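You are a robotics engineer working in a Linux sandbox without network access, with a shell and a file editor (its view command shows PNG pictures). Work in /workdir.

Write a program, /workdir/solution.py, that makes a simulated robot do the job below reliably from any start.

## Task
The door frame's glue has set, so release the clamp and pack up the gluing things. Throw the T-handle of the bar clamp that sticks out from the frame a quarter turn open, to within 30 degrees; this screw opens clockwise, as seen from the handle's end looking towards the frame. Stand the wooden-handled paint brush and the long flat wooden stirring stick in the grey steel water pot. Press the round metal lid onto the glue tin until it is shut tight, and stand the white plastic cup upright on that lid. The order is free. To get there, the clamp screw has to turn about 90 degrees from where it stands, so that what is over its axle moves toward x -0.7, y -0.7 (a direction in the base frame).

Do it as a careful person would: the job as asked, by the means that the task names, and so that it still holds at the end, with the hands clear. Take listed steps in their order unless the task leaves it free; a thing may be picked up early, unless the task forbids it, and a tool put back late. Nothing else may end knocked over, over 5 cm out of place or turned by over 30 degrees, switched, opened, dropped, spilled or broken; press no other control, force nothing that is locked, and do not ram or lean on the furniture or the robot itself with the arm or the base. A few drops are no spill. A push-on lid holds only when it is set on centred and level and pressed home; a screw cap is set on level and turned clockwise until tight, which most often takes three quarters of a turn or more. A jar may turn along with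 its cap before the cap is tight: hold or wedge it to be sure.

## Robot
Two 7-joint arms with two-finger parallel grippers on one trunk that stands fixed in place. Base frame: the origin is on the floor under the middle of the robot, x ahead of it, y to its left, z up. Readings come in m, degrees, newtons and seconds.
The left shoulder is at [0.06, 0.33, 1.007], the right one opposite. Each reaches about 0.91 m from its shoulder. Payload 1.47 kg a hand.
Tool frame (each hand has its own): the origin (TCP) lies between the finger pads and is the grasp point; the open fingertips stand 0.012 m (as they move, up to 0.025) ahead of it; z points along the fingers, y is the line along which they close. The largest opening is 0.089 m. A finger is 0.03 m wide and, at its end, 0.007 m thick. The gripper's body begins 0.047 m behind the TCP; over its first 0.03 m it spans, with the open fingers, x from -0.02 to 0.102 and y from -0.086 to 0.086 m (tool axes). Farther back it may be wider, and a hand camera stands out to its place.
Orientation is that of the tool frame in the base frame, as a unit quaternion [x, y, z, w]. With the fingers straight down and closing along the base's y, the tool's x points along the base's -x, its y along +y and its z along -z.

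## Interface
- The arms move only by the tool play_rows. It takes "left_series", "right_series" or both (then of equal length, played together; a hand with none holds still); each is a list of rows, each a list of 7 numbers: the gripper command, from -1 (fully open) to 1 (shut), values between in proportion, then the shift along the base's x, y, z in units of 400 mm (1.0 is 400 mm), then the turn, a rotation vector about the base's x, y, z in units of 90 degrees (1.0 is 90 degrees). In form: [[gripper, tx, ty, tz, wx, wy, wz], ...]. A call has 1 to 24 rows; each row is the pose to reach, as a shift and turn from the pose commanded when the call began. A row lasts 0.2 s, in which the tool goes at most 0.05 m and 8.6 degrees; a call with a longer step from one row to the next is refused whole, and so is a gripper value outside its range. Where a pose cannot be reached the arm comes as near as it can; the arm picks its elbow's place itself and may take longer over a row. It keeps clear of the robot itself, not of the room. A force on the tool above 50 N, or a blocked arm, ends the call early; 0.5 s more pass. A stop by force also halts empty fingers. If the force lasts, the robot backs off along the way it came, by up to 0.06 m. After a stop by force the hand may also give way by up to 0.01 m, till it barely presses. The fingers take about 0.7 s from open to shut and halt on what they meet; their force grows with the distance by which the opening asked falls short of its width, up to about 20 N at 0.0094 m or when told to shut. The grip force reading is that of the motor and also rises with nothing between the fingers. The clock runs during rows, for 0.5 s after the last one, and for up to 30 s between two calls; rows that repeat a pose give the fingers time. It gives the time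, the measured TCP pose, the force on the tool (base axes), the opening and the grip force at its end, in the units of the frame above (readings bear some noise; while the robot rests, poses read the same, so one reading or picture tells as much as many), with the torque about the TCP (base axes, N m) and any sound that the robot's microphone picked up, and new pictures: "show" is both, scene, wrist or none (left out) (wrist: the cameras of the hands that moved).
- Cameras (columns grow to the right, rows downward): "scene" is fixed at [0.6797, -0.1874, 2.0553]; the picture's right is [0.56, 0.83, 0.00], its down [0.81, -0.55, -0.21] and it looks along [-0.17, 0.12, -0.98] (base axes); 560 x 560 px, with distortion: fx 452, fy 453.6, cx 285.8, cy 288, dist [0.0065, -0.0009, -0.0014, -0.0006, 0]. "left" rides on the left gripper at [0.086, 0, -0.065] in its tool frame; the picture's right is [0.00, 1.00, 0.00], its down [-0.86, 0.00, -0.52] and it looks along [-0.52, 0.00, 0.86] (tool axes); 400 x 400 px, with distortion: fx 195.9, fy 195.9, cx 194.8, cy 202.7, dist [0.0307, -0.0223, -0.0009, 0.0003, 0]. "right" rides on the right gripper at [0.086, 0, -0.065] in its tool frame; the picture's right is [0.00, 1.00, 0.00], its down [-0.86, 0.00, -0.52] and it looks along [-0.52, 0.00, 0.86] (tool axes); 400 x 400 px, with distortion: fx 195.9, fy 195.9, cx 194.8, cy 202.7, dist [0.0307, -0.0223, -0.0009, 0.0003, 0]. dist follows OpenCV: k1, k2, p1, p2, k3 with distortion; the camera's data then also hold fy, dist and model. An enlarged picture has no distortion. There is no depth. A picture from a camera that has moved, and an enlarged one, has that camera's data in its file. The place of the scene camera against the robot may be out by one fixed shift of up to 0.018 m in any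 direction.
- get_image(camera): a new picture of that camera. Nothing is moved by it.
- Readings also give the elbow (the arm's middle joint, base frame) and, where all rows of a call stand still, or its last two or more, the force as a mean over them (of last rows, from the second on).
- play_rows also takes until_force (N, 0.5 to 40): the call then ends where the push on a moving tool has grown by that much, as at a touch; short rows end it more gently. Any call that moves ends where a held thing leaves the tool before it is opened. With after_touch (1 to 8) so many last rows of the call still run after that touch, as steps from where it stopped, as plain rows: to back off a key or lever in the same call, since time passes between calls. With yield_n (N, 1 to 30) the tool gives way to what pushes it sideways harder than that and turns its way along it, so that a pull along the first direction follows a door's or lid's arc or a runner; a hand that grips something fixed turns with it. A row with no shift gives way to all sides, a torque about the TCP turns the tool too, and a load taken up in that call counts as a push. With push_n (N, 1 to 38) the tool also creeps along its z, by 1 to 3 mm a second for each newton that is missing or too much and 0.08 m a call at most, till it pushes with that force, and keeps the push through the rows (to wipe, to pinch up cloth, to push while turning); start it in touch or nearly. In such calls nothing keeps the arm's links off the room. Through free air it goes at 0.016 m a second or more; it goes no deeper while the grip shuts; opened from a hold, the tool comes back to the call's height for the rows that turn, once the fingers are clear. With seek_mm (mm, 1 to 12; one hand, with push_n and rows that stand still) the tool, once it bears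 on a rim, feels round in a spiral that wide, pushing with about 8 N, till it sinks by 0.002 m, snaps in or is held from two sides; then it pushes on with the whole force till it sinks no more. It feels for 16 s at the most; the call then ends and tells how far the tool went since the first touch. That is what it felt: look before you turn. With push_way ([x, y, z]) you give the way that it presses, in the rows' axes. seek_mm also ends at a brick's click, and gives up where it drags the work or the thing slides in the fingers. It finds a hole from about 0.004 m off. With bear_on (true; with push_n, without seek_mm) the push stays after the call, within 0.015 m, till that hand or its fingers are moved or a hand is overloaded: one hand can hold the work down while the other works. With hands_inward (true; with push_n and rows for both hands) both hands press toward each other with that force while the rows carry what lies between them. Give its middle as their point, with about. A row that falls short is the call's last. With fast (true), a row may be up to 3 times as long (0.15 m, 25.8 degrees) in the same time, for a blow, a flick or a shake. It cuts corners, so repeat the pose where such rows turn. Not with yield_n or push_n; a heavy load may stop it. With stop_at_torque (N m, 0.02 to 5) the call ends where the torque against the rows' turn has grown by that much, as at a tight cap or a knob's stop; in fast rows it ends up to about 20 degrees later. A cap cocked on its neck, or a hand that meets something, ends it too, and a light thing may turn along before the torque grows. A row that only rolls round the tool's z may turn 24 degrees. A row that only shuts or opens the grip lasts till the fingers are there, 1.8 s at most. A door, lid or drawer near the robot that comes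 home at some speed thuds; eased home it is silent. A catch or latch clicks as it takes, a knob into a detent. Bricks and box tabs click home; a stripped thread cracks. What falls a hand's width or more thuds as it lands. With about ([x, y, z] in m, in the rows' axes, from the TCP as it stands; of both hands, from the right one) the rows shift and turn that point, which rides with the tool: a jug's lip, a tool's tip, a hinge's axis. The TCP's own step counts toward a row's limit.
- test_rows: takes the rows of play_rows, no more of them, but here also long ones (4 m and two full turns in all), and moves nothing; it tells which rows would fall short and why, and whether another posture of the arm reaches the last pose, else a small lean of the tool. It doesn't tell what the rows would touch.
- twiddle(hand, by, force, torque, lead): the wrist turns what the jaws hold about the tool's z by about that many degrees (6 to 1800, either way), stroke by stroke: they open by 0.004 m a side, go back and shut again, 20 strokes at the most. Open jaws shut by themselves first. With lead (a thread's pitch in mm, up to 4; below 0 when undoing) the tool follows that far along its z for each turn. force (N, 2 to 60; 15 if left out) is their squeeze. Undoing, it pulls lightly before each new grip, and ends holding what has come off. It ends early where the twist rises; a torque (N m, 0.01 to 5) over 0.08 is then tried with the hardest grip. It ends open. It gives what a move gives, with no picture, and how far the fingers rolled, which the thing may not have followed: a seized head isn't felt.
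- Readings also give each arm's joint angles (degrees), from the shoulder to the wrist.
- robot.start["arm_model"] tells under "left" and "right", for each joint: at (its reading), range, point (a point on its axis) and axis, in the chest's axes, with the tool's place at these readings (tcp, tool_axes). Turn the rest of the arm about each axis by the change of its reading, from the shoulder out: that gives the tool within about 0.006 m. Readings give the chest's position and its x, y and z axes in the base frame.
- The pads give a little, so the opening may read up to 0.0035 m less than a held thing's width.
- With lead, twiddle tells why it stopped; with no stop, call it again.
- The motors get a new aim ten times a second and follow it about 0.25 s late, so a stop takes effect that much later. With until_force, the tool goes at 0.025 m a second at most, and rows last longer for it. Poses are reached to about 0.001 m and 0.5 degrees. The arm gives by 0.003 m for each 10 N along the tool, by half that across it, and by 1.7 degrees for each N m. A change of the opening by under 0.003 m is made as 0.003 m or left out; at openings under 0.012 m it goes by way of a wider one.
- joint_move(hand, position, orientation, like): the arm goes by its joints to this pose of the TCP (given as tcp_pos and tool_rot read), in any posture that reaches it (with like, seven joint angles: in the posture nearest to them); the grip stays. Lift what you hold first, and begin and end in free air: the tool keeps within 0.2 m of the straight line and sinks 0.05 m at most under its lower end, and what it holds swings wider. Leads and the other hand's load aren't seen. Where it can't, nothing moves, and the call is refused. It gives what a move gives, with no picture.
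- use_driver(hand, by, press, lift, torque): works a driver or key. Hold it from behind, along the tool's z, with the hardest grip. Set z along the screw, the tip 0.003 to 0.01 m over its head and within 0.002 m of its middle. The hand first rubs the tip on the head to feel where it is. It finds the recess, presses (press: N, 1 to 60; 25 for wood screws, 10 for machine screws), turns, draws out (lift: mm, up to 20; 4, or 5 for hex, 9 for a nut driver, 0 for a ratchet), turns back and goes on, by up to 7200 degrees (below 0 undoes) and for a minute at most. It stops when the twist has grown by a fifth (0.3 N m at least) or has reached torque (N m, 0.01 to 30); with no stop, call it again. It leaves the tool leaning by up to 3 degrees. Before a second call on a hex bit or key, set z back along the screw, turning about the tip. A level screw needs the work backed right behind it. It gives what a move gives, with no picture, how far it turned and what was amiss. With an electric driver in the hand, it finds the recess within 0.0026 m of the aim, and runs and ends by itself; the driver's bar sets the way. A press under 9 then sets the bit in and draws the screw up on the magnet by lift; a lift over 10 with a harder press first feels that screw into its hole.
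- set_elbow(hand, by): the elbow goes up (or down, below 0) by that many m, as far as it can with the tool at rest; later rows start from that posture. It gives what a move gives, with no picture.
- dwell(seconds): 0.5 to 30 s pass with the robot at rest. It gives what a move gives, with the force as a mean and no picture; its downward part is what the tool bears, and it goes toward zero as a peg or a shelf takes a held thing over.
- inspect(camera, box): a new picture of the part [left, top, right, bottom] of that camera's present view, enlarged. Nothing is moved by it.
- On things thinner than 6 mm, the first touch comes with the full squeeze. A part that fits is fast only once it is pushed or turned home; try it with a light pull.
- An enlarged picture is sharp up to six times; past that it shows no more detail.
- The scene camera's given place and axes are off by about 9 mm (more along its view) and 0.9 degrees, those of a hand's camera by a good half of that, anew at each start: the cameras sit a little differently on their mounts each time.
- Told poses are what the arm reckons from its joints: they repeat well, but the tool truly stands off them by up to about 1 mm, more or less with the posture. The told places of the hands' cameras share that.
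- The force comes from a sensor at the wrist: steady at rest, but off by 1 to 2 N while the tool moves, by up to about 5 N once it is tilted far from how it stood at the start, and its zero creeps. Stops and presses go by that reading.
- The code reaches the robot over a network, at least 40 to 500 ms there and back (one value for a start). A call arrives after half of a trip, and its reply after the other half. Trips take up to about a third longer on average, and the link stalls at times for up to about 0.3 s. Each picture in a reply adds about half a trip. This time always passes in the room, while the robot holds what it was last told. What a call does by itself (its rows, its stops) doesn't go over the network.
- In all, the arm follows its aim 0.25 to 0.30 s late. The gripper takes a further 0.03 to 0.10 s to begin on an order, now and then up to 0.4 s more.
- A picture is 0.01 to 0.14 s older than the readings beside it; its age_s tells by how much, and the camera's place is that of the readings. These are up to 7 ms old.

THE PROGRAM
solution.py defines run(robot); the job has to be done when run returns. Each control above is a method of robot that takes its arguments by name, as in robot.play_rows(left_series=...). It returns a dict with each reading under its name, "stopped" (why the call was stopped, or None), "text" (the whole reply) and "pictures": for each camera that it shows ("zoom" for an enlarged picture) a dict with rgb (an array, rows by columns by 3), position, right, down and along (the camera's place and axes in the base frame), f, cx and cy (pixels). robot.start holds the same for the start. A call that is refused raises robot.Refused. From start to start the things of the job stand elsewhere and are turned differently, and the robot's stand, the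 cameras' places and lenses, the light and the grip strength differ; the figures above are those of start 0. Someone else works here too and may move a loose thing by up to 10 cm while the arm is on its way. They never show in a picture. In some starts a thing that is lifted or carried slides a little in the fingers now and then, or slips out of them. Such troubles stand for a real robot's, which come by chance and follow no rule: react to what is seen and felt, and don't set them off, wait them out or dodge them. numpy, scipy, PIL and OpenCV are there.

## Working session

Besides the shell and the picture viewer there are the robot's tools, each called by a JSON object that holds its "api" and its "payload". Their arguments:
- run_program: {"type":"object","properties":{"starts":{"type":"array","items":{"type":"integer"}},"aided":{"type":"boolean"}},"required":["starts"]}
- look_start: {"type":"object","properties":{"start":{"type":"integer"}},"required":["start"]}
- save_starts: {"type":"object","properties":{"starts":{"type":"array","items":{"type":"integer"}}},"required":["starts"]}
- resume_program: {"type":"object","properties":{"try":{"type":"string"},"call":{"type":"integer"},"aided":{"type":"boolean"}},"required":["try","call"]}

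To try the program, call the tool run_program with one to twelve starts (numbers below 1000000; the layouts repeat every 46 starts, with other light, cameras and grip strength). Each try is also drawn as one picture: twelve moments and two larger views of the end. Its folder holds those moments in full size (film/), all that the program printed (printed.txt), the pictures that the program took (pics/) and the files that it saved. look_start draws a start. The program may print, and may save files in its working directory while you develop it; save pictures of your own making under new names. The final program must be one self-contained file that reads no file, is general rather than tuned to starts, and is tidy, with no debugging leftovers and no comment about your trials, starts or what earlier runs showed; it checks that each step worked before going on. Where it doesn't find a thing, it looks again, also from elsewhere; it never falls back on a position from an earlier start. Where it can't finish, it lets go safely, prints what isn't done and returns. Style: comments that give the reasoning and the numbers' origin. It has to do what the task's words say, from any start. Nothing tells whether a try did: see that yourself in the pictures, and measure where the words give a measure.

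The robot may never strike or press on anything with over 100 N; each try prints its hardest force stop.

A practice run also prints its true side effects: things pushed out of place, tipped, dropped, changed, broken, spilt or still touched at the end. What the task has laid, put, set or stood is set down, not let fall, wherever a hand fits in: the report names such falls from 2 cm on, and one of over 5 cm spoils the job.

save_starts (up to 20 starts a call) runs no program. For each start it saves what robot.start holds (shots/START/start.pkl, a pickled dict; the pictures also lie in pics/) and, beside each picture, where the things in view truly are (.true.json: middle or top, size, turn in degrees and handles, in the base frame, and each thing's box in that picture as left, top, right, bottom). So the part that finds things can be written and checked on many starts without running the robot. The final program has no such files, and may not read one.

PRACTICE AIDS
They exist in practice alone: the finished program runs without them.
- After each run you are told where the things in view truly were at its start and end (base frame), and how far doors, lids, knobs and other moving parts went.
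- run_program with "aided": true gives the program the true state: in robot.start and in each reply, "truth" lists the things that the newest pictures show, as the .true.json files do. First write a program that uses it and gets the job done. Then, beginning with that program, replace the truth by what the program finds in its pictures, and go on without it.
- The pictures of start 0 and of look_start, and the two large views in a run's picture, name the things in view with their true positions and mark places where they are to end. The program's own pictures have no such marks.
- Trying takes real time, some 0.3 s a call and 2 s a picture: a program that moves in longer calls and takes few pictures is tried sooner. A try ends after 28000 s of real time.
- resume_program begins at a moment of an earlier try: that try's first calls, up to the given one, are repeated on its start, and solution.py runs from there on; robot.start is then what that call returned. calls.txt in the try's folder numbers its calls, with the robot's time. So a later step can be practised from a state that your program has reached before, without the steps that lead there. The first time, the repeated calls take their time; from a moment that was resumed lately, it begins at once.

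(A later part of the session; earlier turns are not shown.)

```bash
cd /workdir; sed -n 1,380p src/e_job.py
```

```text
# ------------------------------------------------------------------------------------ the job

PARK = np.array([-110.0, -35.0, 0.0, 115.0, 0.0, 100.0, 0.0])    # folded high, out to its own side
AZIMUTHS = range(0, 360, 20)
DRAG_OPENING = 0.02     # two fingertips side by side keep what they drag from spinning
OVERHANG = 0.030        # of the lid over the frame's edge: a good bite, its middle still 25 mm in
CUP_GRIP = 0.071        # 5 mm under the rim's width: the thin cup gives and is held with about 5 N


@dataclass
class Rod:
    """The brush or the stick.  Its own frame: x toward the end that goes down, z out of its face."""
    half_length: float
    half_width: float
    thickness: float
    grips: dict         # where it may be held (along x from its middle): its width there
    widths: tuple       # the limits of the opening when the fingers hold it
    opening: float      # of the fingers as they come down around it
    either_end: bool    # whether it may stand on either end


RODS = {"brush": Rod(0.111, 0.026, 0.017, {-0.06: 0.028, -0.045: 0.024}, (0.015, 0.036), 0.05, False),
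        "stick": Rod(0.151, 0.0105, 0.008, {-0.07: 0.02, -0.035: 0.02, -0.105: 0.02, 0.0: 0.02}, (0.005, 0.026), 0.042, True)}
STEPS = {"handle": "open the clamp", "lid": "press the lid onto the tin", "cup": "stand the cup on the lid",
         "brush": "stand the brush in the pot", "stick": "stand the stick in the pot"}


def fingertips_at(point, azimuth, tilt, opening):
    """The tool's pose at which the fingertips just touch a level face at this point."""
    tool = hand_pose(point, azimuth, tilt)
    corner = (FINGER_HALF - 0.001) * abs(np.sin(np.radians(tilt)))      # the tips' edges are bevelled
    return shifted(backed(tool, tip_ahead(opening)), corner * UP)


def rod_grasp(rod, thing, end, grip, pitch):
    """The tool's pose to take a lying rod at, and the rod's own frame.

    The fingers point toward the end that will go down by pitch, so that the hand is above its
    grip once the rod is upright.  The camera is on that end's side and keeps the rod in view.
    """
    azimuth = thing.azimuth + 180.0 * (end < 0)
    frame = pose(at_height(thing.place, BENCH + rod.thickness / 2), turn(azimuth * UP))
    # Tilted, the fingers cover the rod best about 9 mm behind the middle of their tips.
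    point = at_height(thing.place, BENCH) + (grip + 0.009 * min(pitch / 30, 1)) * flat(azimuth)
    return fingertips_at(point, azimuth, pitch, rod.grips[grip]), frame


def rod_balls(rod, held):
    """Balls that cover a rod, in the tool frame; held is the rod's pose in that frame."""
    radius = max(rod.thickness / 2, 0.008)
    side = max(rod.half_width - radius, 0.0)
    points = np.unique([[x, y * side * (x > 0), 0.0] for y in (-1, 1)
                        for x in np.linspace(radius - rod.half_length, rod.half_length - radius, 9)], axis=0)
    return np.column_stack([apply(held, points), np.full(len(points), radius)])


class Job:
    def __init__(self, robot):
        self.arms = [Arm(robot, "right"), Arm(robot, "left")]
        self.eyes = Eyes(robot, self.arms)
        self.things, self.clutter = self.eyes.things, []
        self.done, self.unseen = set(), set()
        self.before = {}            # for each rod, the last scene picture in which it was not in the pot
        self.pot_side = None        # azimuth from the pot to the hand that stood the first rod in it

    # -------------------------------------------------------------------- the room and planning

    def thing_solid(self, name):
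        thing, done = self.things[name], name in self.done
        if name == "handle":        # while it is unsure how the bar stands, both ways count
            return Solid(thing.place, AXLE + 0.012 + BAR_HALF, 0.012, thing.azimuth, (0.01, BAR_HALF * (not done)))
        if name in RODS and done:       # it leans somewhere over the pot
            return Solid(self.things["pot"].place - 0.02 * thing.along, POT_FLOOR + 2 * RODS[name].half_length, 0.035,
                         thing.azimuth, (0.02, 0.0) if name == "brush" else (0.09, 0.06))
        if name in RODS:
            return Solid(thing.place, thing.place[2], 0.0, thing.azimuth, (RODS[name].half_length, RODS[name].half_width))
        radius = {"tin": TIN_RADIUS, "lid": LID_RADIUS, "cup": CUP_RADIUS, "pot": POT_RADIUS}[name]
        return Solid(thing.place, thing.place[2], radius)

    def solids(self, arm, without=()):
        """What this arm has to keep clear of, while the other one is parked."""
        other = self.arms[1 - self.arms.index(arm)]
        solids = {"plate": Solid(np.array([0.01, 0.0]), 0.745, halves=(0.14, 0.42)),
                  "mast": Solid(np.array([-0.05, 0.0]), 2.0, 0.05),
                  "other arm": Solid(other.chain.shoulder, 1.4, 0.16)}
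        if other.parked:
            solids["other hand"] = Solid((other.chain.shoulder + other.place) / 2, 1.5, 0.25)
        if "frame" not in self.things:      # nothing seen yet: stay over all that a bench may hold
            return {**solids, "bench": Solid(np.zeros(2), 1.0, halves=(2.0, 2.0))}
        solids.update(bench_solids(self.things["frame"]))
        solids.update({f"clutter {count}": solid for count, solid in enumerate(self.clutter)})
        solids.update({name: self.thing_solid(name) for name in self.things if name != "frame"})
        return {name: solid for name, solid in solids.items() if name not in without}

    def park(self, arm):
        if not arm.parked:
            arm.travel(PARK, self.solids(arm))
            arm.parked = True

    def rate(self, ways, opening, touched=(), without=(), arm=None):
        """The ways that can be gone, best first.  Calling in the other arm costs a little."""
        rated = []
        for each in ([arm] if arm else self.arms) if ways else ():
            extra = 0.0 if each is self.arms[0] else 1.5
            rated += [replace(way, cost=way.cost + extra)
                      for way in rate_ways(each, ways, self.solids(each, without), opening, touched)]
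        return sorted(rated, key=lambda way: way.cost)

    def begin(self, ways, opening, touched=(), without=(), arm=None):
        """Take an arm to the first pose of the best way that the robot agrees to, and return it."""
        refusal = "no way within reach"
        for way in self.rate(ways, opening, touched, without, arm)[:6]:
            arm = way.arm
            self.park(self.arms[1 - self.arms.index(arm)])
            if opening != arm.opening:
                arm.grip(opening)
            try:
                arm.travel(way.posture, self.solids(arm, without if arm.taken else ()), way.poses[0])
            except NoRoute as trouble:
                refusal = str(trouble)
                continue
            if arm.can_go(way.poses[1:]):
                return way
        raise NoRoute(refusal)

    def approach(self, name, make_way, choices, opening, touched=(), without=(), arm=None):
        """Bring a hand to a thing, looking at it anew from each of the way's first poses.

        make_way(thing, *choice) lays a way out.  It is laid out again after each look; if the
        thing is no longer about where the plan had it, the planning begins again.
        """
        choices = list(choices)
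        for _ in range(4):
            planned = self.things[name]
            ways = [replace(make_way(planned, *choice), note=choice) for choice in choices]
            way = self.begin(ways, opening, touched, without, arm)
            for stage in range(2):
                if stage:
                    way.arm.move(way.poses[stage])
                thing = self.eyes.look(way.arm, name)
                if apart(thing.place, planned.place) > 0.02 or abs(wrap(thing.azimuth - planned.azimuth)) > 8:
                    way.arm.move(way.poses[0])
                    break
                way = replace(way, poses=make_way(thing, *way.note).poses)
            else:
                way.arm.move(way.poses[1])
                return way
        raise Trouble(f"the {name} does not stay in one place")

    # ------------------------------------------------------------------------------ looking round

    def view(self, target, azimuths=AZIMUTHS, distance=0.28):
        """A picture from a hand's camera over the target, as steep as can be; None if out of reach."""
        arm, target, ways = self.arms[0], at_height(target, TIN_TOP), []
        for azimuth, lean in product(azimuths, (-30, -15, 0, 15, 30)):
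            sight = hand_pose(target, azimuth, lean)[:3, 2]
            axes = hand_pose(target, azimuth, lean + CAMERA_LEAN)[:3, :3]
            ways.append(Way([pose(target - distance * sight - axes @ CAMERA_PLACE, axes)], (lean / 20) ** 2))
        try:
            self.begin(ways, FULL_OPEN, arm=arm)
        except NoRoute:
            return None
        return self.eyes.picture(arm)

    def locate(self, name, scene):
        """Find a thing in the scene picture, or else with a hand's camera from several places."""
        def seen_in(picture):
            on_tin = name in self.things and name != "tin" and self.things[name].place[2] > TIN_TOP
            return picture and (on_tin and self.eyes.follow(name, picture) or self.eyes.find(name, picture))

        centre, reach = self.eyes.region(name)
        targets = [self.things[name].place] if name in self.things else []
        targets += [centre] + [centre + 0.45 * reach * flat(azimuth) for azimuth in (0, 90, 180, 270)]
        if seen_in(scene) or any(seen_in(self.view(target)) for target in targets):
            return True
        self.unseen.add(name)
        return False

    def survey(self):
        """With the arms out of the way, see where everything is and whether what was done still holds."""
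        for arm in self.arms:
            self.park(arm)
        scene, things = self.eyes.picture(), self.things
        self.unseen = set()
        for name in ("frame", "handle"):
            if name not in things and not self.locate(name, scene) and name == "frame":
                raise Trouble("the door frame is not to be seen")
        # What stands on top hides what is under it, and has gone along if the tin was moved.
        for name, under in (("cup", ("lid", "tin")), ("lid", ("tin",)), ("tin", ())):
            last = things.get(name)
            if self.locate(name, scene) and under and things[name].place[2] > TIN_TOP:
                if last and last.place[2] > TIN_TOP and apart(things[name].place, last.place) > 0.02:
                    for each in under:
                        things[each] = Thing(things[each].place + at_height(things[name].place - last.place, 0.0))
                break
            if name not in self.unseen:
                self.done.discard(name)
        if self.done & set(RODS):       # they hide part of its rim, so it may go unnoticed where it was
            self.eyes.find("pot", scene)
        else:
            self.locate("pot", scene)
        for name in RODS:
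            stands = name in self.before and "pot" in things and self.eyes.stands(name, self.before[name], scene)
            if not (stands and name in self.done) and self.locate(name, scene):
                self.done.discard(name)
                self.before[name] = scene
            elif stands:        # it may also have slipped out of the fingers into the pot
                self.done.add(name)
                self.unseen.discard(name)
        known = [self.thing_solid(name) for name in things if name != "frame"]
        self.clutter = self.eyes.clutter(scene, known + [bench_solids(things["frame"])[part] for part in ("stile", "rail")])
        print("survey", sorted(self.done), sorted(self.unseen))

    def calibrate(self):
        """Look at the round things from several sides and heights, to learn how the cameras really sit."""
        arm = self.arms[0]
        names = [name for name in ("lid", "tin", "cup", "pot") if name in self.things]
        for name, side, distance in (("pot", 90, 0.22), ("tin", -90, 0.22), ("cup", 0, 0.24), ("tin", 90, 0.3), ("lid", 0, 0.3)):
            if name in names:
                target = self.things[name].place
                picture = self.view(target, bearing(target - arm.chain.shoulder) + side + np.array([0, -20, 20]), distance)
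                for each in names if picture else ():
                    self.eyes.follow(each, picture, 0.06)
        self.eyes.calibrate()
        # The last view shows the frame's corner from close by, where the lid will be slid over its edge.
        close = self.eyes.follow("frame", self.eyes.picture(arm), 0.06)
        self.park(arm)
        for name in ("handle",) if close else ("frame", "handle"):
            self.eyes.find(name, self.eyes.picture())

    # ---------------------------------------------------------------------- touching and holding

    def land(self, arm, goal, slack, force=2.0):
        """Lower the hand till it touches, which should be at the goal; returns how much higher it was."""
        if arm.place[2] > goal[2, 3] + slack + 0.006:
            arm.move(shifted(goal, (slack + 0.004) * UP), step=0.02)
        if not arm.feel(shifted(goal, -slack * UP), force):
            raise Trouble("the hand met nothing where it should have touched")
        high = arm.place[2] - goal[2, 3]
        if high > slack:
            raise Trouble("the hand touched something too early")
        return high

    def lift(self, arm, height, opening):
        """Lift what has been gripped, noting how to put it back should the rest go wrong."""
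        arm.taken = way = Way([shifted(arm.pose, height * UP), arm.pose], note=opening, posture=arm.posture)
        arm.move(way.poses[0], step=0.01)
        way.posture = arm.posture
        if not arm.holds():
            raise Trouble("it slipped out of the fingers")

    def drag(self, name, strokes, azimuths):
        """Slide a flat thing along with the fingertips, by the cheapest stroke that can be made.

        strokes(thing) lists them: where to touch down, the shift, how much deeper than the first
        touch to go, and the cost.  The hand's azimuths count from the thing's own.
        """
        def make_way(thing, number, azimuth, tilt):
            (point, shift, depth, cost), azimuth = strokes(thing)[number], thing.azimuth + azimuth
            if depth > 0 and tilt:      # tilted fingers press with the corners on the hand's side
                point = point + 0.013 * np.cos(np.radians(tilt)) * flat(azimuth)
            start = fingertips_at(point, azimuth, tilt, DRAG_OPENING)
            lifted = shifted(start, shift + 0.035 * UP)
            return Way([shifted(backed(start, 0.09), 0.02 * UP), shifted(start, 0.035 * UP), start,
                        shifted(start, shift), lifted, backed(lifted, 0.07)], cost + (tilt / 30) ** 2)

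        choices = product(range(len(strokes(self.things[name]))), azimuths, (0, 15, 30, 45, 55))
        way = self.approach(name, make_way, choices, DRAG_OPENING,
                            (name, "bench") + ("stile", "rail", "tin") * (name == "lid"))
        arm, thing = way.arm, self.things[name]
        _, shift, depth, _ = strokes(thing)[way.note[0]]
        print("stroke", name, way.note, shift.round(2), depth, round(way.cost, 1))
        start = shifted(way.poses[2], (self.land(arm, way.poses[2], 0.005) - depth) * UP)
        arm.push(start, shifted(start, shift), step=0.006)
        arm.move(*way.poses[4:])
        self.things[name] = replace(thing, place=thing.place + shift)
        self.eyes.look(arm, name)

    # -------------------------------------------------------------------------------- the clamp

    def open_clamp(self):
        """Push one end of the T-handle down and round with the shut fingers; about 2 N turn it.

        The handle's azimuth points along the screw to the frame.  Seen that way the screw opens
        clockwise, so the end on the right has to go down.  The hand leans to that side, the more so
        the farther the bar has turned, which keeps it clear of the end that rises.
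        """
        def on_bar(handle, angle, lean, aside, roll, gap=0.0):
            tilt = lean + (50.0 - lean) * angle / 90.0
            spoke = turn(angle * handle.along) @ -handle.across
            face = np.cross(spoke, handle.along)
            corner = 0.007 * abs(np.sin(np.radians(tilt - angle)))      # a fingertip is 7 mm thick
            point = handle.place + 0.062 * spoke + (BAR_RADIUS + corner + gap) * face
            tool = hand_pose(point, handle.azimuth + 90, tilt, roll) @ pose(np.zeros(3), turn([0, aside, 0]))
            return backed(tool, tip_ahead(0.0))

        def make_way(handle, *style):
            arc = [on_bar(handle, angle, *style) for angle in (0, 30, 60, 90)]
            away = shifted(arc[-1], -0.03 * handle.across)
            return Way([on_bar(handle, 0, *style, 0.13), on_bar(handle, 0, *style, 0.06), *arc,
                        away, shifted(away, 0.17 * UP)], abs(style[1]) / 25)

        styles = product((10, 30), (0, -15, 15, -30, 30), (90, -90))
        way = self.begin([replace(make_way(self.things["handle"], *style), note=style) for style in styles],
                         0.0, without=("handle",))
        arm = way.arm
        for pushes in range(4):
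            angle = self.eyes.bar_angle(arm)
            handle = self.things["handle"]
            if abs(angle - 90) < 20:        # the angle is seen to within 10 degrees, and 30 are allowed
                return
            if not -25 < angle < 90 or pushes == 3:
                break
            # The bar may be a little higher than it looks, and the fingers have to start above it.
            angle -= 10
            arm.move(on_bar(handle, angle, *way.note, 0.03))
            arm.push(*(on_bar(handle, each, *way.note) for each in np.linspace(angle, 91, 10)))
            arm.move(*make_way(handle, *way.note).poses[-2:])
        raise Trouble(f"the clamp's handle stands at {angle:.0f} degrees")

    # ---------------------------------------------------------------------------------- the lid

    def overhang(self, lid):
        """How far the lid lies out over the edge of the frame, or of the bench if it is down there."""
        frame = self.things["frame"]
        edge = 0.0 if lid.place[2] > FRAME else BENCH_MARGIN
        return (lid.place - frame.place) @ frame.across + LID_RADIUS - edge

    def slide_lid_out(self):
        """The lid is too wide for the jaws and too flat to lift: slide it out over the frame's edge."""
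        frame = self.things["frame"]

        def strokes(lid):
            along = (lid.place - frame.place) @ frame.along
            wanted = np.clip(along, 0.05, 0.085) if lid.place[2] > FRAME else min(along, -0.09)
            shift = (OVERHANG - self.overhang(lid)) * frame.across + (wanted - along) * frame.along
            # Pressed a little behind its middle it cannot tip over the edge; it creeps back by 8 %.
            return [(lid.place - 0.008 * frame.across, 1.08 * shift, 0.0012, 0.0)]

        for _ in range(4):
            if abs(self.overhang(self.things["lid"]) - OVERHANG) < 0.006:
                return
            self.drag("lid", strokes, AZIMUTHS)
        raise Trouble("the lid does not slide to the edge")

    def carry_lid(self):
        """Pinch the overhanging part with level fingers and lay the lid on the tin's rim."""
        frame, lid, tin = (self.things[name] for name in ("frame", "lid", "tin"))
        inside = LID_RADIUS - self.overhang(lid)     # from the lid's middle to the edge under it
        ways = []
        for skew, roll, swing in product((0, -10, 10, -20, 20, -30, 30), (90, -90), range(-120, 121, 20)):
            azimuth = frame.azimuth - 90 + skew
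            # The lower finger stops 3 mm short of the frame's side, and later 4 mm outside the tin.
            reach = (inside + 0.003 + FINGER_HALF * abs(np.sin(np.radians(skew)))) / np.cos(np.radians(skew))
            pinch = hand_pose(lid.place - LID_THICK / 2 * UP, azimuth, 90, roll)
            pinch = backed(pinch, reach + tip_ahead(0.024))
            laid = hand_pose(tin.place + LID_THICK / 2 * UP, azimuth + swing, 90, roll)
            laid = backed(laid, TIN_RADIUS + 0.004 + tip_ahead(0.018))
            over = shifted(laid, 0.03 * UP)
            ways.append(Way([shifted(backed(pinch, 0.05), 0.11 * UP), backed(pinch, 0.05), pinch,
                             shifted(pinch, (over[2, 3] - pinch[2, 3]) * UP), over, laid, backed(laid, 0.045),
                             shifted(backed(laid, 0.045), 0.08 * UP)],
                            (skew / 20) ** 2 + abs(swing) / 90, note=reach))
        way = self.begin(ways, 0.024, touched=("stile", "bench", "tin"), without=("lid",))
        arm, pinch, laid = way.arm, way.poses[2], way.poses[5]
        if self.eyes.moved("lid") or self.eyes.moved("tin"):
            raise Trouble("the lid or the tin has been moved")
        arm.move(way.poses[1], backed(pinch, 0.035))
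        if arm.feel(pinch, 3.0):
            if apart(arm.place, pinch[:3, 3]) > 0.006:
                raise Trouble("the fingers ran into something beside the lid")
            arm.move(backed(arm.pose, 0.002))
        arm.grip(0.0)
        if not 0.004 < arm.width < 0.012:
            raise Trouble("the fingers missed the lid")
        self.lift(arm, 0.015, 0.024)
        arm.move(*way.poses[3:5], step=0.025)
        self.land(arm, laid, 0.008, 1.5)
```

```bash
cd /workdir; sed -n 380,700p src/e_job.py
```

```text
        self.land(arm, laid, 0.008, 1.5)
        arm.taken = None
        arm.grip(0.018)
        middle = backed(arm.pose, -way.note - tip_ahead(0.024))[:3, 3]
        self.things["lid"] = Thing(at_height(middle, TIN_TOP + LID_THICK))
        arm.move(backed(arm.pose, 0.045), step=0.01)
        arm.move(way.poses[7])

    def seat_lid(self):
        """Slide the lid over the rim till its plug drops into the opening, which centres it."""
        tin = self.things["tin"]

        def strokes(lid):
            # Pressed behind its middle it stays level.  Once it has dropped in, the fingers slip on.
            toward = unit(at_height(tin.place - lid.place, 0.0))
            return [(lid.place - 0.01 * toward, (1.08 * apart(tin.place, lid.place) + 0.003) * toward, 0.0015, 0.0)]

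        for _ in range(4):
            if apart(self.things["lid"].place, tin.place) < 0.004:      # the two are seen to within 2 mm each
                return
            self.drag("lid", strokes, AZIMUTHS)

    def press_lid(self):
        """Press the middle of the lid harder and harder, till it snaps home; tells whether it is shut."""
        def make_way(lid, azimuth):
            touch = fingertips_at(at_height(lid.place, LID_SHUT), azimuth, 0, DRAG_OPENING)
            return Way([shifted(touch, 0.09 * UP), shifted(touch, 0.03 * UP), touch, shifted(touch, -0.005 * UP)])
        way = self.approach("lid", make_way, product(AZIMUTHS), DRAG_OPENING, touched=("lid", "tin"))
        arm, touch = way.arm, way.poses[2]
        rest = arm.force
        before = self.land(arm, touch, 0.006)
        for _ in range(24):
            push = arm.force - rest
            # The arm gives sideways as it presses; going with that force keeps the tin from tipping.
            arm.push(shifted(arm.aim, 0.0003 * at_height(push, 0.0) - 0.0025 * UP))
            snapped = "snap" in arm.text or "click" in arm.text
            if snapped or (arm.force - rest)[2] > 44.0:     # a push fit takes 45 N at the most
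                break
        print("press", arm.force - rest, snapped)
        arm.push(shifted(touch, 0.007 * UP))
        high = self.land(arm, touch, 0.006)
        print("before/after", before, high)
        arm.move(way.poses[0])
        # Loose in the opening the lid stands 1 mm higher than shut, and on the rim 3 mm.
        return snapped or high < 0.0008

    def shut_tin(self):
        if self.things["lid"].place[2] < TIN_TOP:
            self.slide_lid_out()
            self.carry_lid()
        self.seat_lid()
        if not self.press_lid():
            raise Trouble("the lid did not snap home")
        self.things["lid"] = Thing(at_height(self.things["lid"].place, LID_SHUT))

    # ---------------------------------------------------------------------------------- the cup

    def stack_cup(self):
        """Take the cup just under its rim, lightly, and set it down on the middle of the lid."""
        def make_way(cup, azimuth, tilt, swing):
            grasp = hand_pose(cup.place - 0.006 * UP, azimuth, tilt)
            placed = hand_pose(self.things["lid"].place + (CUP_HEIGHT - 0.006) * UP, azimuth + swing, tilt)
            over, lifted = shifted(placed, 0.025 * UP), shifted(grasp, 0.03 * UP)
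            # A stretched arm cannot lift straight up, so a far cup comes nearer as it rises.
            share = 1.0 - 0.2 / max(apart(cup.place, placed[:3, 3]), 0.2)
            high = shifted(grasp, at_height(share * (placed - grasp)[:3, 3], over[2, 3] - grasp[2, 3]))
            return Way([backed(grasp, 0.13), backed(grasp, 0.07), grasp, lifted, high, over, placed,
                        backed(placed, 0.08), shifted(backed(placed, 0.1), 0.03 * UP)],
                       ((tilt - 35) / 20) ** 2 + abs(swing) / 120)
        way = self.approach("cup", make_way,
                            product(AZIMUTHS, (20, 35, 45, 55, 62), range(-120, 121, 30)),
                            FULL_OPEN, touched=("cup",))
        arm, placed = way.arm, way.poses[6]
        if arm.feel(way.poses[2], 2.5):
            raise Trouble("a finger met the cup's rim")
        arm.grip(CUP_GRIP)
        if not CUP_GRIP + 0.002 < arm.width < 0.08:
            raise Trouble("the fingers missed the cup")
        self.lift(arm, 0.03, FULL_OPEN)
        if self.eyes.moved("lid"):
            self.things["tin"] = Thing(at_height(self.things["lid"].place, TIN_TOP))
            raise Trouble("the tin has been moved")
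        arm.move(*way.poses[4:6], step=0.025)
        self.land(arm, placed, 0.012, 1.5)
        arm.taken = None
        arm.grip(FULL_OPEN)
        self.things["cup"] = Thing(self.things["lid"].place + CUP_HEIGHT * UP)
        arm.move(backed(arm.pose, 0.08), step=0.02)
        if apart(self.eyes.look(arm, "cup").place, self.things["lid"].place) > 0.02:
            raise Trouble("the cup is not on the middle of the lid")
        arm.move(way.poses[8])

    # -------------------------------------------------------------------------- brush and stick

    def ways_into_pot(self, name, held):
        """Ways to stand the held rod in the pot, with the hand on any side of it.

        The first rod is leant away from the hand, which leaves a gap on the hand's side for the
        second one.
        """
        rod, pot, ways = RODS[name], self.things["pot"], []
        sides = AZIMUTHS if self.pot_side is None else self.pot_side + np.arange(-30, 31, 15)
        for side in sides:
            toward = flat(side)
            foot = pot.place if self.pot_side is None else pot.place + 0.019 * flat(self.pot_side)

            def tool_at(height, lean, aside=0.0):
                axes = turn(-lean * np.cross(UP, toward)) @ np.column_stack([-UP, np.cross(toward, -UP), toward])
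                middle = at_height(foot, height) + aside * toward - rod.half_length * axes[:, 0]
                return pose(middle, axes) @ np.linalg.inv(held)
            leant = tool_at(POT_FLOOR + 0.002, 6.0)
            away = shifted(backed(leant, 0.05), 0.02 * toward)
            ways.append(Way([tool_at(POT_TOP + 0.05, 0, 0.06), tool_at(POT_TOP + 0.02, 0), tool_at(POT_FLOOR, 0),
                             leant, away, shifted(away, 0.04 * toward + 0.03 * UP)],
                            0.0 if self.pot_side is None else abs(side - self.pot_side) / 40,
                            rod_balls(rod, held), side))
        return ways

    def rod_styles(self, name):
        """The grasps (place on the rod, pitch) in which it can be stood in the pot, and their costs."""
        rod, styles = RODS[name], {}
        for (rank, grip), pitch in product(enumerate(rod.grips), (45, 30, 15, 0)):
            grasp, frame = rod_grasp(rod, self.things[name], 1, grip, pitch)
            ways = self.ways_into_pot(name, np.linalg.inv(grasp) @ frame)
            for best in self.rate(ways, rod.opening, ("pot", "bench", "brush"), (name,), self.arms[0])[:1]:
                styles[grip, pitch] = best.cost + 0.5 * rank + ((pitch - 30) / 30) ** 2
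        if not styles:
            raise NoRoute(f"no way to stand the {name} in the pot")
        return styles

    def rod_picking(self, name, styles):
        """How a way to pick the rod up is laid out, and the choices for it."""
        rod = RODS[name]

        def make_way(thing, end, *style):
            grasp = rod_grasp(rod, thing, end, *style)[0]
            inward = unit(at_height(self.arms[0].chain.shoulder - thing.place, 0.0))
            hover, low = shifted(grasp, 0.11 * UP + 0.03 * inward), shifted(grasp, 0.04 * UP)
            return Way([hover, low, grasp, low, hover], styles[style])
        return make_way, [(end, *style) for end in ((1, -1) if rod.either_end else (1,)) for style in styles]

    def ready_rod(self, name, styles):
        """Drag a rod that lies too far out, or too close to other things, to where it is easier to take."""
        rod, arm = RODS[name], self.arms[0]
        make_way, choices = self.rod_picking(name, styles)

        def strain(thing):      # what the best grasp of a rod that lay there would cost over an easy one
            best = self.rate([make_way(thing, *choice) for choice in choices], rod.opening, ("bench",), (name,), arm)
            return best[0].cost - min(styles.values()) if best else 9.0

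        for _ in range(4):
            thing, options = self.things[name], []
            now = strain(thing)
            if now < 3.5:
                return
            solids = self.solids(arm, (name, "bench")).values()
            line = at_height(thing.place, BENCH) + np.linspace(-1, 1, 13)[:, None] * rod.half_length * thing.along
            for azimuth, length in product(range(0, 360, 30), (0.05, 0.1)):
                shift = length * flat(azimuth)
                swept = line + np.linspace(0, 1, 9)[:, None, None] * shift
                gaps = np.min([solid.distance(swept).min(1) for solid in solids], 0) - rod.half_width
                if gaps[1:].min() > min(0.015, gaps[0] - 0.002) and self.on_bench(swept[-1]):
                    moved = replace(thing, place=thing.place + shift)
                    nearer = apart(thing.place, arm.chain.shoulder) - apart(moved.place, arm.chain.shoulder)
                    options.append((strain(moved) + 5 * length - 8 * nearer, shift))
            options = sorted((each for each in options if each[0] < now), key=lambda each: each[0])[:7]
            print("drag", name, round(now, 1), [(round(c, 1), s.round(2)) for c, s in options[:1]])

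            def strokes(seen):
                # Sweeping it from behind is surest.  Where there is no room for that, it is pressed on.
                result = [(seen.place, shift, 0.002, cost + 4.0) for cost, shift in options]
                for cost, shift in options:
                    side = np.sign(shift @ thing.across) * thing.across
                    if unit(shift) @ side > 0.45:
                        behind = at_height(seen.place, BENCH) - (rod.half_width + FINGER_HALF + 0.005) * side
                        result.append((behind, shift + 0.007 * side, -0.002, cost))
                return result
            try:        # with the fingertips side by side along the rod, it does not spin
                self.drag(name, strokes, (-105, -90, -75, 75, 90, 105))
            except NoRoute:
                return

    def pick_rod(self, name):
        """Pick the rod up in a grasp that can stand it in the pot; returns its pose in the hand."""
        rod, arm, styles = RODS[name], self.arms[0], self.rod_styles(name)
        self.ready_rod(name, styles)
        way = self.approach(name, *self.rod_picking(name, styles), rod.opening, (name, "bench"), arm=arm)
        print(name, "grasp", way.note, round(way.cost, 2))
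        self.land(arm, way.poses[2], 0.005)
        arm.move(shifted(arm.pose, 0.0015 * UP))
        arm.grip(0.0)
        if not rod.widths[0] < arm.width < rod.widths[1]:
            raise Trouble(f"the fingers missed the {name}")
        held = np.linalg.inv(arm.pose) @ rod_grasp(rod, self.things[name], *way.note)[1]
        held[1, 3] = 0.0        # the fingers have centred it
        if arm.width < 0.013:       # a stick that stood on its edge has its middle 6 mm higher
            held = shifted(held, 0.006 * held[:3, 2])
        self.lift(arm, 0.04, rod.opening)
        arm.load = rod_balls(rod, held)
        arm.move(way.poses[4], step=0.02)
        return held, way.note[0]

    def on_bench(self, points):
        frame = self.things["frame"]
        return ((points - frame.place) @ frame.across).max() < -0.01

    def stand_in_pot(self, name):
        if name == "brush" and not {"stick"} & (self.done | self.unseen):
            # Once the brush stands, it may bar the way to a stick that lies far out.
            self.ready_rod("stick", self.rod_styles("stick"))
        arm, (held, end) = self.arms[0], self.pick_rod(name)
        for _ in range(4):
            held = self.eyes.in_hand(arm, name, held, end)
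            arm.load = rod_balls(RODS[name], held)
            way = self.begin(self.ways_into_pot(name, held), arm.opening, ("pot", "bench", "brush"), (name,), arm)
            print(name, "side", way.note, round(way.cost, 2))
            if self.eyes.moved("pot"):
                continue
            held = self.eyes.in_hand(arm, name, held, end)
            poses = next(each for each in self.ways_into_pot(name, held) if each.note == way.note).poses
            arm.move(poses[1], step=0.02)
            arm.feel(shifted(poses[2], -0.025 * UP), 1.5)
            high = arm.place[2] - poses[2][2, 3]
            print("high", high)
            # 3 cm short of the floor its foot is still 6 cm deep in the pot; it is wedged by the other rod.
            if high < 0.03 and not self.eyes.moved("pot"):
                break
            arm.move(poses[1], poses[0], step=0.02)
        else:
            raise Trouble(f"the {name} does not go down into the pot")
        if high > 0.005:
            arm.feel(shifted(poses[2], -0.004 * UP), 3.0)
            high = arm.place[2] - poses[2][2, 3]
        arm.feel(shifted(poses[3], high * UP), 1.5)
        arm.taken, arm.load = None, NO_LOAD
        arm.grip(0.045)
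        self.done.add(name)
        self.pot_side = way.note if self.pot_side is None else self.pot_side
        self.things[name] = Thing(self.things["pot"].place, way.note)
        arm.move(*poses[4:], step=0.02)

    # ------------------------------------------------------------------------- all of the steps

    def withdraw(self, arm):
        """Draw the hand back from whatever it is at: along the fingers, then up, as far as the arm can."""
        for goal in (backed(arm.pose, 0.05), shifted(backed(arm.pose, 0.06), 0.07 * UP)):
            try:
                arm.move(goal, step=0.02)
            except Trouble:
                pass

    def put_back(self, arm):
        """Set what is still in the hand down where it was taken from, and let go."""
        way = arm.taken
        if arm.holds():
            try:
                arm.move(shifted(arm.pose, np.clip(1.12 - arm.place[2], 0.0, 0.13) * UP), step=0.02)
                arm.travel(way.posture, self.solids(arm, RODS), way.poses[0])
                arm.feel(shifted(way.poses[1], -0.005 * UP), 2.0)
            except Trouble as trouble:
                print(f"  could not put it back: {trouble}")
        arm.taken, arm.load = None, NO_LOAD
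        arm.grip(way.note)

    def let_go(self):
        """Leave the hands empty and clear of whatever they were at."""
        for arm in self.arms:
            if arm.taken:
                self.put_back(arm)
            if not arm.parked:
                if arm.holds():
                    arm.grip(min(arm.width + 0.015, FULL_OPEN))
                self.withdraw(arm)

    def attempt(self, name, *actions):
        """Do the actions; after trouble, tell of it and get the hands clear.  Tells whether all went well."""
        try:
            for action in actions:
                action()
            return True
        except Trouble as trouble:
            print(f"{name}: {trouble}")
        try:
            self.let_go()
        except Trouble as trouble:
            print(f"{name}: while drawing back: {trouble}")
        return False

    def work(self):
        """Take the first step that is open and can be done, look the bench over, and so on."""
        steps = {"handle": (self.open_clamp, ()), "lid": (self.shut_tin, ("tin",)), "cup": (self.stack_cup, ("lid",)),
                 "brush": (lambda: self.stand_in_pot("brush"), ("pot",)),
                 "stick": (lambda: self.stand_in_pot("stick"), ("pot",))}
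        tries = dict.fromkeys(steps, 0)
        if not any(self.attempt("looking round", self.survey, self.calibrate, self.survey) for _ in range(3)):
            return
        while True:
            ready = [name for name, (_, needs) in steps.items()
                     if name not in self.done and tries[name] < 8 and {name, *needs} <= set(self.things) - self.unseen
                     and (name != "cup" or "lid" in self.done)]
            if not ready:
                return
            # A step that has gone wrong four times makes room for the others, and is taken up again later.
            name = min(ready, key=lambda each: tries[each] // 4)
            tries[name] += 1
            if self.attempt(name, steps[name][0]):
                self.done.add(name)
            if not any(self.attempt("looking round", self.survey) for _ in range(3)):
                return


def run(robot):
    job = Job(robot)
    job.work()
    for name, step in STEPS.items():
        if name not in job.done:
            print(f"Not done: {step}.")
        elif name in job.unseen:
            print(f"Done, but not seen to hold at the end: {step}.")
```

```bash
cd /workdir; cat dev/spy.py; cat dev/lib2.py; cat dev/rep.sh; cat dev/show.py; cat dev/fake.py; cat dev/all.sh
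```

```text
import pickle, builtins, time as _time
np.set_printoptions(suppress=True,precision=4,linewidth=170)
_log=[]
def print(*a):
    with open('log.txt','a') as f: builtins.print(*a,file=f)
    t=' '.join(str(x) for x in a)
    if t.split(':')[0] in ('handle','lid','cup','brush','stick','looking round','Not done') or t.startswith(('Done','  could')): builtins.print(t[:110])
_NAMES={'paint brush':'brush','stirring stick':'stick','brush water pot':'pot','glue tin':'tin','tin lid':'lid','glue cup':'cup','clamp screw':'handle'}
class Spy:
    """dev only: logs what the truth says after each call"""
    def __init__(s,robot):
        s._r=robot; s.start=robot.start; s.Refused=robot.Refused; s.last={}; s.n=0; s.tool=None; s.w=0.089; s.gf=0; s.raw={}; s.job=None; s.q=None
    def __getattr__(s,name):
        f=getattr(s._r,name)
        def call(**kw):
            s.n+=1
            try: r=f(**kw)
            except s.Refused as e:
                print('  #%d %s REFUSED %s'%(s.n,name,str(e)[:200])); raise
            if 'right_tcp_pos' in r:
                s.tool=pose(np.array(r['right_tcp_pos']),Rotation.from_quat(r['right_tool_rot']).as_matrix()); s.w=r['right_gripper_width']; s.gf=r['right_grip_force']; s.q=r['right_joint angles']
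            if name in('play_rows','joint_move','test_rows','dwell'):
                ex=[l[:170] for l in r['text'].split('\n') if not l.startswith(('left_','right_','chest','time','every row','truth')) and 'joints allow' not in l and 'changed by as much' not in l]
                if ex: print('  #%d %s'%(s.n,name),ex)
            for t in r.get('truth',[]) if s.tool is not None else []:
                n=t['name']; s.raw[n]=t; c=np.array(t['centre'],float); rel=s.tool[:3,:3].T@(c-s.tool[:3,3])
                if n in s.last and n not in('clamp screw','clamp jaw','packing block'):
                    d=np.linalg.norm(c-s.last[n][0]); dr=np.linalg.norm(rel-s.last[n][1])
                    if d>0.003 and dr>0.003 and (s.last[n][2]>=s.n-4 or s.gf<3):
                        print('  #%d(%d) MOVED'%(s.n,s.last[n][2]),n,s.last[n][0],'->',c,'rel',s.last[n][1].round(3),'->',rel.round(3),'tilt',t.get('tilt'),'yaw',t.get('yaw'),'w',s.w)
                s.last[n]=(c,rel,s.n)
            if name in('get_image','inspect'):
                cam=kw['camera']; import sys as _s
                tag='_'.join(_s._getframe(k).f_code.co_name.strip('<>') for k in (2,3))
                pickle.dump(dict(pic=r['pictures']['zoom' if name=='inspect' else cam],all=dict(s.raw),cam=cam,tag=tag,tool=s.tool,width=s.w,q=s.q,mounts=s.job.eyes.mounts,things=dict((k,(v.place,v.azimuth)) for k,v in s.job.things.items())),open('L%03d_%s%s_%s.pkl'%(s.n,cam,'Z'*(name=='inspect'),tag),'wb'))
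            return r
        return call
_confirm=Eyes.confirm
def _c(s,name,picture,guesses):
    ok=_confirm(s,name,picture,guesses); spy=s.robot; t={_NAMES.get(k):v for k,v in spy.raw.items()}
    if not ok: print('    #%d %s %s not seen'%(spy.n,picture.camera,name)); return ok
    th=s.things[name]; k='handle' if name=='frame' else name
    if k in t:
        t=t[k]; az=t.get('yaw',0) if name in RODS else 0
        if k=='handle':
            ax=unit(np.array(t['axis'],float)); p=np.array(t['pivot'])-.0365*ax; az=bearing(ax)
            if name=='frame': p=at_height(p+.4115*ax-.197*np.cross(UP,ax),FRAME); az+=90
        else: p=at_height(t['centre'],t['foot_top_z'][1])
        e=(th.place-p)*1000
        print('    #%d %s %s err %.1f %.1f %.1f az %.1f s %.2f%s'%(spy.n,picture.camera,name,e@flat(az),e@flat(az+90),e[2],wrap(th.azimuth-az),s.dbg,' WRONG' if np.abs(e).max()>(6 if s.mounts['right'].any() else 60) else ''))
    else: print('    #%d %s %s at'%(spy.n,picture.camera,name),th.place,round(th.azimuth,1))
    return ok
Eyes.confirm=_c
_bar=Eyes.bar_angle
def _b(s,arm):
    a=_bar(s,arm); print('    bar',a,s.dbg,arm.side,'true',s.robot.raw.get('clamp screw',{}).get('now')); return a
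Eyes.bar_angle=_b
_st=Eyes.stands
def _s(s,name,*a):
    r=_st(s,name,*a); print("    stands",name,r if name in s.robot.job.done else "True(na) %s"%r,round(float(getattr(s,"dbg",0)),2)); return r
Eyes.stands=_s
_ih=Eyes.in_hand
def _i(s,arm,name,held,end):
    r=_ih(s,arm,name,held,end); t={_NAMES.get(k):v for k,v in s.robot.raw.items()}.get(name)
    print('    held',name,'changed' if r is not held else 'same','prior',(arm.pose@held)[:3,3],'new',(arm.pose@r)[:3,3],'true',t and t['centre'],'w',arm.width); return r
Eyes.in_hand=_i
_init=Job.__init__
def _j(s,robot): _init(s,robot); robot.job=s
Job.__init__=_j
_run=run
def run(robot):
    try: _run(Spy(robot))
    except Exception:
        import traceback; print(traceback.format_exc()); raise
from lib import *
from multiprocessing import Pool
CH=Chain(load(0)[0],'right')
class Off(Eyes):
    def __init__(s): super().__init__(None,[])
    def enlarge(s,p,*a): return p
def pic2(d):
    if d['cam']=='scene': b=np.column_stack(CH.balls(np.array(d['q']),d['width']))
    else: b=hand_balls(d['tool'],d['width'])
    return Picture(d['cam'],d['pic'],d['mounts'][d['cam']],b)
def est(d): return {k:Thing(*v) for k,v in d['things'].items()}
# usage: rep.sh 019
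for d in $(ls -d /workdir/runs/$1_start* | sort -V); do echo "== ${d##*/} $(tail -1 $d/calls.txt)"; grep -v "^survey\|stands .* True\|^press\|heard: snap\| side \|held .* same\|^before\|not seen\| grasp " $d/log.txt | grep -v " err " | grep -v "MOVED tin lid.*w 0.0[12]\|MOVED.*w 0.04[45]" | cut -c1-${2:-150}; grep WRONG $d/log.txt | head -5; done
import sys,glob; sys.path.insert(0,'/workdir/dev')
from common import *
fs=[f for a in sys.argv[3:] for f in sorted(glob.glob('/workdir/runs/'+a))]
ims=[]
for f in fs:
    im=pickle.load(open(f,'rb'))['pic']['rgb'] if f.endswith('pkl') else cv2.imread(f)[:,:,::-1]
    n=int(sys.argv[2]); im=cv2.resize(im,(n,n),interpolation=cv2.INTER_AREA).copy(); cv2.putText(im,f.split('_start')[1][:-4],(3,12),0,0.4,(255,255,0)); ims.append(im)
sheet(ims,int(sys.argv[1]),'/workdir/viz/a.png')
"""Kinematic stand-in for the robot: checks the planning on all layouts offline."""
import sys,time,io,contextlib; sys.path.insert(0,'/workdir/dev')
from lib import *
exec(open('/workdir/src/e_job.py').read())
class Eyes(Eyes):
    def picture(s,arm=None): return None
    def follow(s,*a): return True
    def find(s,*a): return True
    def moved(s,name): return False
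    def calibrate(s): pass
    def look(s,arm,name):
        if name=='lid' and s.things['lid'].place[2]>0.94 and apart(s.things['lid'].place,s.things['tin'].place)<0.01: s.things['lid']=Thing(at_height(s.things['tin'].place,0.943))
        return s.things[name]
    def bar_angle(s,arm):
        s.k=getattr(s,'k',0)+1; return 0 if s.k==1 else 90
    def in_hand(s,arm,name,held,end): return held
class FArm(Arm):
    def play(s,poses,**kw):
        s.parked=False
        for T in poses:
            q,m=s.chain.solve(s.posture[None],T[None],3,0.02); s.posture=q[0]
            if m[0]>0.003 or s.chain.leeway(q[0])<0: raise Trouble('fake: short %.3f %s'%(m[0],q[0].round()))
        s.pose=s.aim=poses[-1]; s.text='snap'; return False
    def can_go(s,g): return True
    def grip(s,o):
        s.opening=o; s.width={0.0:s.robot.expect,CUP_GRIP:0.075}.get(o,o)
    def swing(s,q,goal):
        s.robot.swing+=np.abs(q-s.posture).max(); s.posture=q; s.pose=s.aim=s.chain.forward(q)[0] if goal is None else goal; s.parked=False
Arm=FArm
class FJob(Job):
    def attempt(s,name,*actions):
        for a in actions: a()
        return True
    def survey(s):
        for arm in s.arms: s.park(arm)
        if not s.things:
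            tr=s.eyes.robot.tr; s.things.update(true_things(tr)); s.eyes.robot.edit(s.things)
            s.clutter=[Solid(np.array(t['centre']),0.865,0.04) for k,t in tr.items() if k=='tape measure']
    def land(s,arm,goal,slack,force=2):
        arm.move(goal); return 0.0
    def begin(s,ways,*a,**k):
        w=super().begin(ways,*a,**k)
        s.log.append('%s:%.1f%s'%(w.arm.side[0],w.cost,str(tuple(round(float(x),2) if abs(x)<1 else int(x) for x in np.atleast_1d(w.note))).replace(' ','') if w.note is not None else '')); return w
    def pick_rod(s,name):
        s.eyes.robot.expect=0.025 if name=='brush' else 0.02; s.log.append(name); return super().pick_rod(name)
    def calibrate(s):
        super().calibrate(); s.log=['cal%d'%len(s.log)]
    def drag(s,name,*a):
        if name!='lid': s.log.append('DRAG-'+name)
        return super().drag(name,*a)
def fake(s,edit=lambda things:None):
    st,tr=load(s)
    class R: start=st; expect=0.007; swing=0
    R.tr=tr; R.edit=edit; j=FJob(R); j.log=[]; t=time.time()
    try:
        with contextlib.redirect_stdout(io.StringIO()): j.work()
        res='ok' if len(j.done)==5 else 'FAIL '+str(j.done)
    except Trouble as e: res='FAIL '+str(e)
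    return ' '.join([str(s),res,'%.0fs'%(time.time()-t),str(int(R.swing))]+j.log)
if __name__=='__main__':
  for s in [int(a) for a in sys.argv[1:]] or range(46): print(fake(s),flush=True)
export OMP_NUM_THREADS=1 OPENBLAS_NUM_THREADS=1
(python3 dev/fake.py $(seq 0 2 45) > /tmp/f0.txt &  python3 dev/fake.py $(seq 1 2 45) > /tmp/f1.txt; wait); sort -n /tmp/f0.txt /tmp/f1.txt | sed 's/0\.0\([,)]\)/0\1/g; s/r://g; s/,)/)/g' > /tmp/fall.txt
```

```bash
cd /workdir; bash dev/rep.sh 020 200 | sed -n 150,200p; grep -n -v "^  #" runs/020_start105/log.txt | cut -c1-200 | sed -n 1,400p | grep -n -i "brush\|survey\|stick" | head -80
```

```text
  #252 play_rows ['stopped in row 5 (right hand): the held thing left the tool; the commanded pose is now the measured one']
stick: right arm: stopped in row 5 (right hand): the held thing left the tool; the commanded pose is now the measured one
high -0.0009233204804737216
== 020_start111 283 416.4 s inspect
    bar 2.0 [np.float64(0.78), np.float64(0.71)] right true -0.0
    bar 86.0 [np.float64(0.8), np.float64(0.62)] right true 89.5
stroke lid (0, 20, 15) [-0.05  0.08  0.  ] 0.0012 0.7
stroke lid (0, 20, 15) [ 0. -0.  0.] 0.0012 0.3
stroke lid (0, 140, 0) [ 0.03 -0.03  0.  ] 0.0015 0.3
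drag brush 4.0 [(np.float64(2.0), array([-0.04,  0.02,  0.  ]))]
  #192(191) MOVED paint brush [ 0.682 -0.556  0.808] -> [ 0.645 -0.5    0.808] rel [-0.044 -0.012  0.118] -> [-0.116 -0.024  0.028] tilt 0 yaw -155.0 w 0.02
stroke brush (3, 90, 0) [-0.05  0.03  0.  ] -0.002 2.3
  #203(202) MOVED paint brush [ 0.645 -0.5    0.808] -> [ 0.602 -0.466  0.808] rel [-0.049  0.003  0.017] -> [-0.049 -0.001  0.019] tilt 0 yaw -134.0 w 0.02
  #220(219) MOVED paint brush [ 0.601 -0.466  0.848] -> [ 0.574 -0.46   0.91 ] rel [0.046 0.001 0.05 ] -> [ 0.041 -0.002  0.057] tilt 6 yaw -133.0 w 0.0288
  #220(219) MOVED brush water pot [ 0.512 -0.47   0.847] -> [ 0.492 -0.461  0.847] rel [0.101 0.063 0.083] -> [0.059 0.056 0.14 ] tilt 0 yaw 145.0 w 0.0288
    held brush changed prior [ 0.5724 -0.4589  0.9181] new [ 0.5744 -0.4595  0.9102] true [0.574, -0.46, 0.909] w 0.0288
    held brush changed prior [ 0.5036 -0.5314  1.057 ] new [ 0.5045 -0.5224  1.0554] true [0.503, -0.528, 1.058] w 0.0284
    held brush changed prior [ 0.4804 -0.5196  1.0564] new [ 0.4805 -0.5256  1.0596] true [0.48, -0.525, 1.06] w 0.0284
high -0.0026434438614986178
    held stick changed prior [ 0.4769 -0.5393  1.0966] new [ 0.4783 -0.5363  1.0965] true [0.477, -0.537, 1.096] w 0.0188
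high -9.165532806387766e-05
== 020_start113 266 318.8 s inspect
    bar 2.0 [np.float64(0.84), np.float64(0.66)] right true -0.0
    bar 92.0 [np.float64(0.81), np.float64(0.56)] right true 91.3
stroke lid (0, 20, 15) [-0.05  0.08  0.  ] 0.0012 0.7
stroke lid (0, 320, 0) [ 0.03 -0.02  0.  ] 0.0015 0.3
  #192(191) MOVED paint brush [ 0.6   -0.424  0.808] -> [ 0.656 -0.397  0.808] rel [ 0.001 -0.027  0.134] -> [-0.024 -0.028  0.056] tilt 0 yaw -125.0 w 0.0497
high -0.0014926296145777451
    held stick changed prior [ 0.7981 -0.3594  0.913 ] new [ 0.7997 -0.3586  0.9168] true [0.768, -0.377, 0.913] w 0.0191
    held stick changed prior [ 0.4678 -0.3489  1.0959] new [ 0.4689 -0.3475  1.1019] true [0.469, -0.349, 1.132] w 0.0191
high -0.025832866914177743
    #57 scene stick err -33.6 -1.8 0.0 az -179.6 s 0.75 WRONG
    #84 scene stick err -31.5 -1.8 0.0 az -179.6 s 0.75 WRONG
    #157 scene stick err -31.5 -1.8 0.0 az -179.6 s 0.73 WRONG
    #186 scene stick err -35.7 -1.9 0.0 az -179.6 s 0.73 WRONG
    #231 scene stick err -34.8 -1.8 0.0 az -179.6 s 0.73 WRONG
7:7:    #12 scene brush err 8.6 19.4 0.0 az -0.7 s 0.88
8:8:    #15 scene stick err 6.5 -13.7 0.0 az -0.7 s 0.86
9:9:survey [] []
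36:36:    stands brush True(na) False 0.6
37:37:    #53 scene brush err -1.2 0.2 0.0 az 0.0 s 0.85
38:38:    stands stick True(na) True 0.74
39:39:    #56 scene stick not seen
40:40:    #61 right stick err -1.3 1.1 0.0 az -0.0 s 0.83
41:41:survey [] []
48:48:    stands brush True(na) False 0.15
49:49:    #84 scene brush err -1.2 0.1 0.0 az -0.0 s 0.86
50:50:    stands stick True(na) False 0.17
51:51:    #87 scene stick not seen
52:52:    #92 right stick err -22.0 1.1 0.0 az -0.1 s 0.83 WRONG
53:53:survey ['handle'] []
69:72:    stands brush True(na) False 0.17
70:73:    #162 scene brush err -1.2 0.1 0.0 az -0.1 s 0.86
71:74:    stands stick True(na) False 0.48
72:75:    #165 scene stick not seen
73:76:    #170 right stick err -20.9 1.0 0.0 az -0.1 s 0.83 WRONG
74:77:survey ['handle', 'lid'] []
80:83:    stands brush True(na) False 0.19
81:84:    #194 scene brush err -1.2 0.1 0.0 az -0.1 s 0.87
82:85:    stands stick True(na) False 0.27
83:86:    #197 scene stick not seen
84:87:    #201 right stick err -22.2 1.0 0.0 az -0.1 s 0.84 WRONG
85:88:survey ['cup', 'handle', 'lid'] []
86:89:drag brush 3.6 [(np.float64(2.9), array([0.04, 0.02, 0.  ]))]
87:90:    #205 right brush err -0.6 0.0 0.0 az -0.5 s 0.90
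88:91:    #207 right brush not seen
89:92:    #209 scene brush not seen
90:93:brush: the brush is not where it was
93:96:    stands brush True(na) False 0.18
94:97:    #217 scene brush err -1.2 0.1 0.0 az -0.1 s 0.87
95:98:    stands stick True(na) False 0.21
96:99:    #220 scene stick not seen
97:100:    #225 right stick err -23.0 0.9 0.0 az -0.0 s 0.83 WRONG
98:101:survey ['cup', 'handle', 'lid'] []
99:102:drag brush 3.6 [(np.float64(2.9), array([0.04, 0.02, 0.  ]))]
100:103:    #229 right brush err -0.6 0.1 0.0 az -0.4 s 0.89
101:104:    #231 right brush not seen
102:105:    #233 scene brush not seen
103:106:brush: the brush is not where it was
106:109:    stands brush True(na) False 0.15
107:110:    #241 scene brush err -1.2 0.1 0.0 az -0.1 s 0.87
108:111:    stands stick True(na) False 0.17
109:112:    #244 scene stick not seen
110:113:    #249 right stick err -21.2 1.5 0.0 az -0.1 s 0.85 WRONG
111:114:survey ['cup', 'handle', 'lid'] []
112:115:drag brush 3.6 [(np.float64(2.9), array([0.04, 0.02, 0.  ]))]
113:116:    #253 right brush err -0.6 0.2 0.0 az -0.5 s 0.91
114:117:    #255 right brush not seen
115:118:    #257 scene brush not seen
116:119:brush: the brush is not where it was
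119:122:    stands brush True(na) False 0.15
120:123:    #265 scene brush err -1.2 0.1 0.0 az -0.1 s 0.86
121:124:    stands stick True(na) False 0.18
122:125:    #268 scene stick not seen
123:126:    #273 right stick err -20.7 0.9 0.0 az -0.1 s 0.83 WRONG
124:127:survey ['cup', 'handle', 'lid'] []
125:128:drag brush 3.6 [(np.float64(2.9), array([0.04, 0.02, 0.  ]))]
126:129:    #277 right brush err -0.8 0.2 0.0 az -0.4 s 0.90
127:130:    #279 right brush not seen
128:131:    #281 scene brush not seen
129:132:brush: the brush is not where it was
132:135:    stands brush True(na) False 0.16
133:136:    #289 scene brush err -1.2 0.1 0.0 az -0.1 s 0.87
134:137:    stands stick True(na) False 0.16
135:138:    #292 scene stick not seen
136:139:    #297 right stick err -21.8 1.7 0.0 az -0.1 s 0.83 WRONG
137:140:survey ['cup', 'handle', 'lid'] []
138:141:    #301 right stick err 0.9 1.3 0.0 az -0.1 s 0.99
139:142:    #303 right stick err 1.2 0.9 0.0 az -0.1 s 0.99
140:143:stick grasp (1, -0.07, 30) 0.72
141:144:    held stick changed prior [ 0.3368 -0.8745  0.914 ] new [ 0.3308 -0.8809  0.9147] true [0.321, -0.89, 0.914] w 0.0209
142:145:stick side 0 0.45
143:146:    held stick same prior [ 0.2095 -0.5127  1.0964] new [ 0.2095 -0.5127  1.0964] true [0.209, -0.513, 1.083] w 0.0209
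147:152:    stands brush True(na) True 1.0
148:153:    #336 scene brush err -1.2 0.0 0.0 az -0.2 s 0.87
149:154:    stands stick True 1.0
```

```bash
cd /workdir; python3 dev/show.py 3 500 '020_start105/L205*' '020_start105/L207*' '020_start105/L208*' '020_start105/L209*' '020_start105/L21[0-6]*scene_*' '020_start105/L220*'; ls runs/020_start105/L2[01]*
```

```text
runs/020_start105/L200_rightZ_enlarge_confirm.pkl
runs/020_start105/L201_rightZ_enlarge_confirm.pkl
runs/020_start105/L205_right_picture_look.pkl
runs/020_start105/L207_right_picture_look.pkl
runs/020_start105/L208_scene_picture_look.pkl
runs/020_start105/L209_sceneZ_enlarge_confirm.pkl
runs/020_start105/L213_scene_picture_survey.pkl
runs/020_start105/L214_sceneZ_enlarge_confirm.pkl
runs/020_start105/L215_sceneZ_enlarge_confirm.pkl
runs/020_start105/L216_sceneZ_enlarge_confirm.pkl
runs/020_start105/L217_sceneZ_enlarge_confirm.pkl
runs/020_start105/L218_sceneZ_enlarge_confirm.pkl
runs/020_start105/L219_sceneZ_enlarge_confirm.pkl
```

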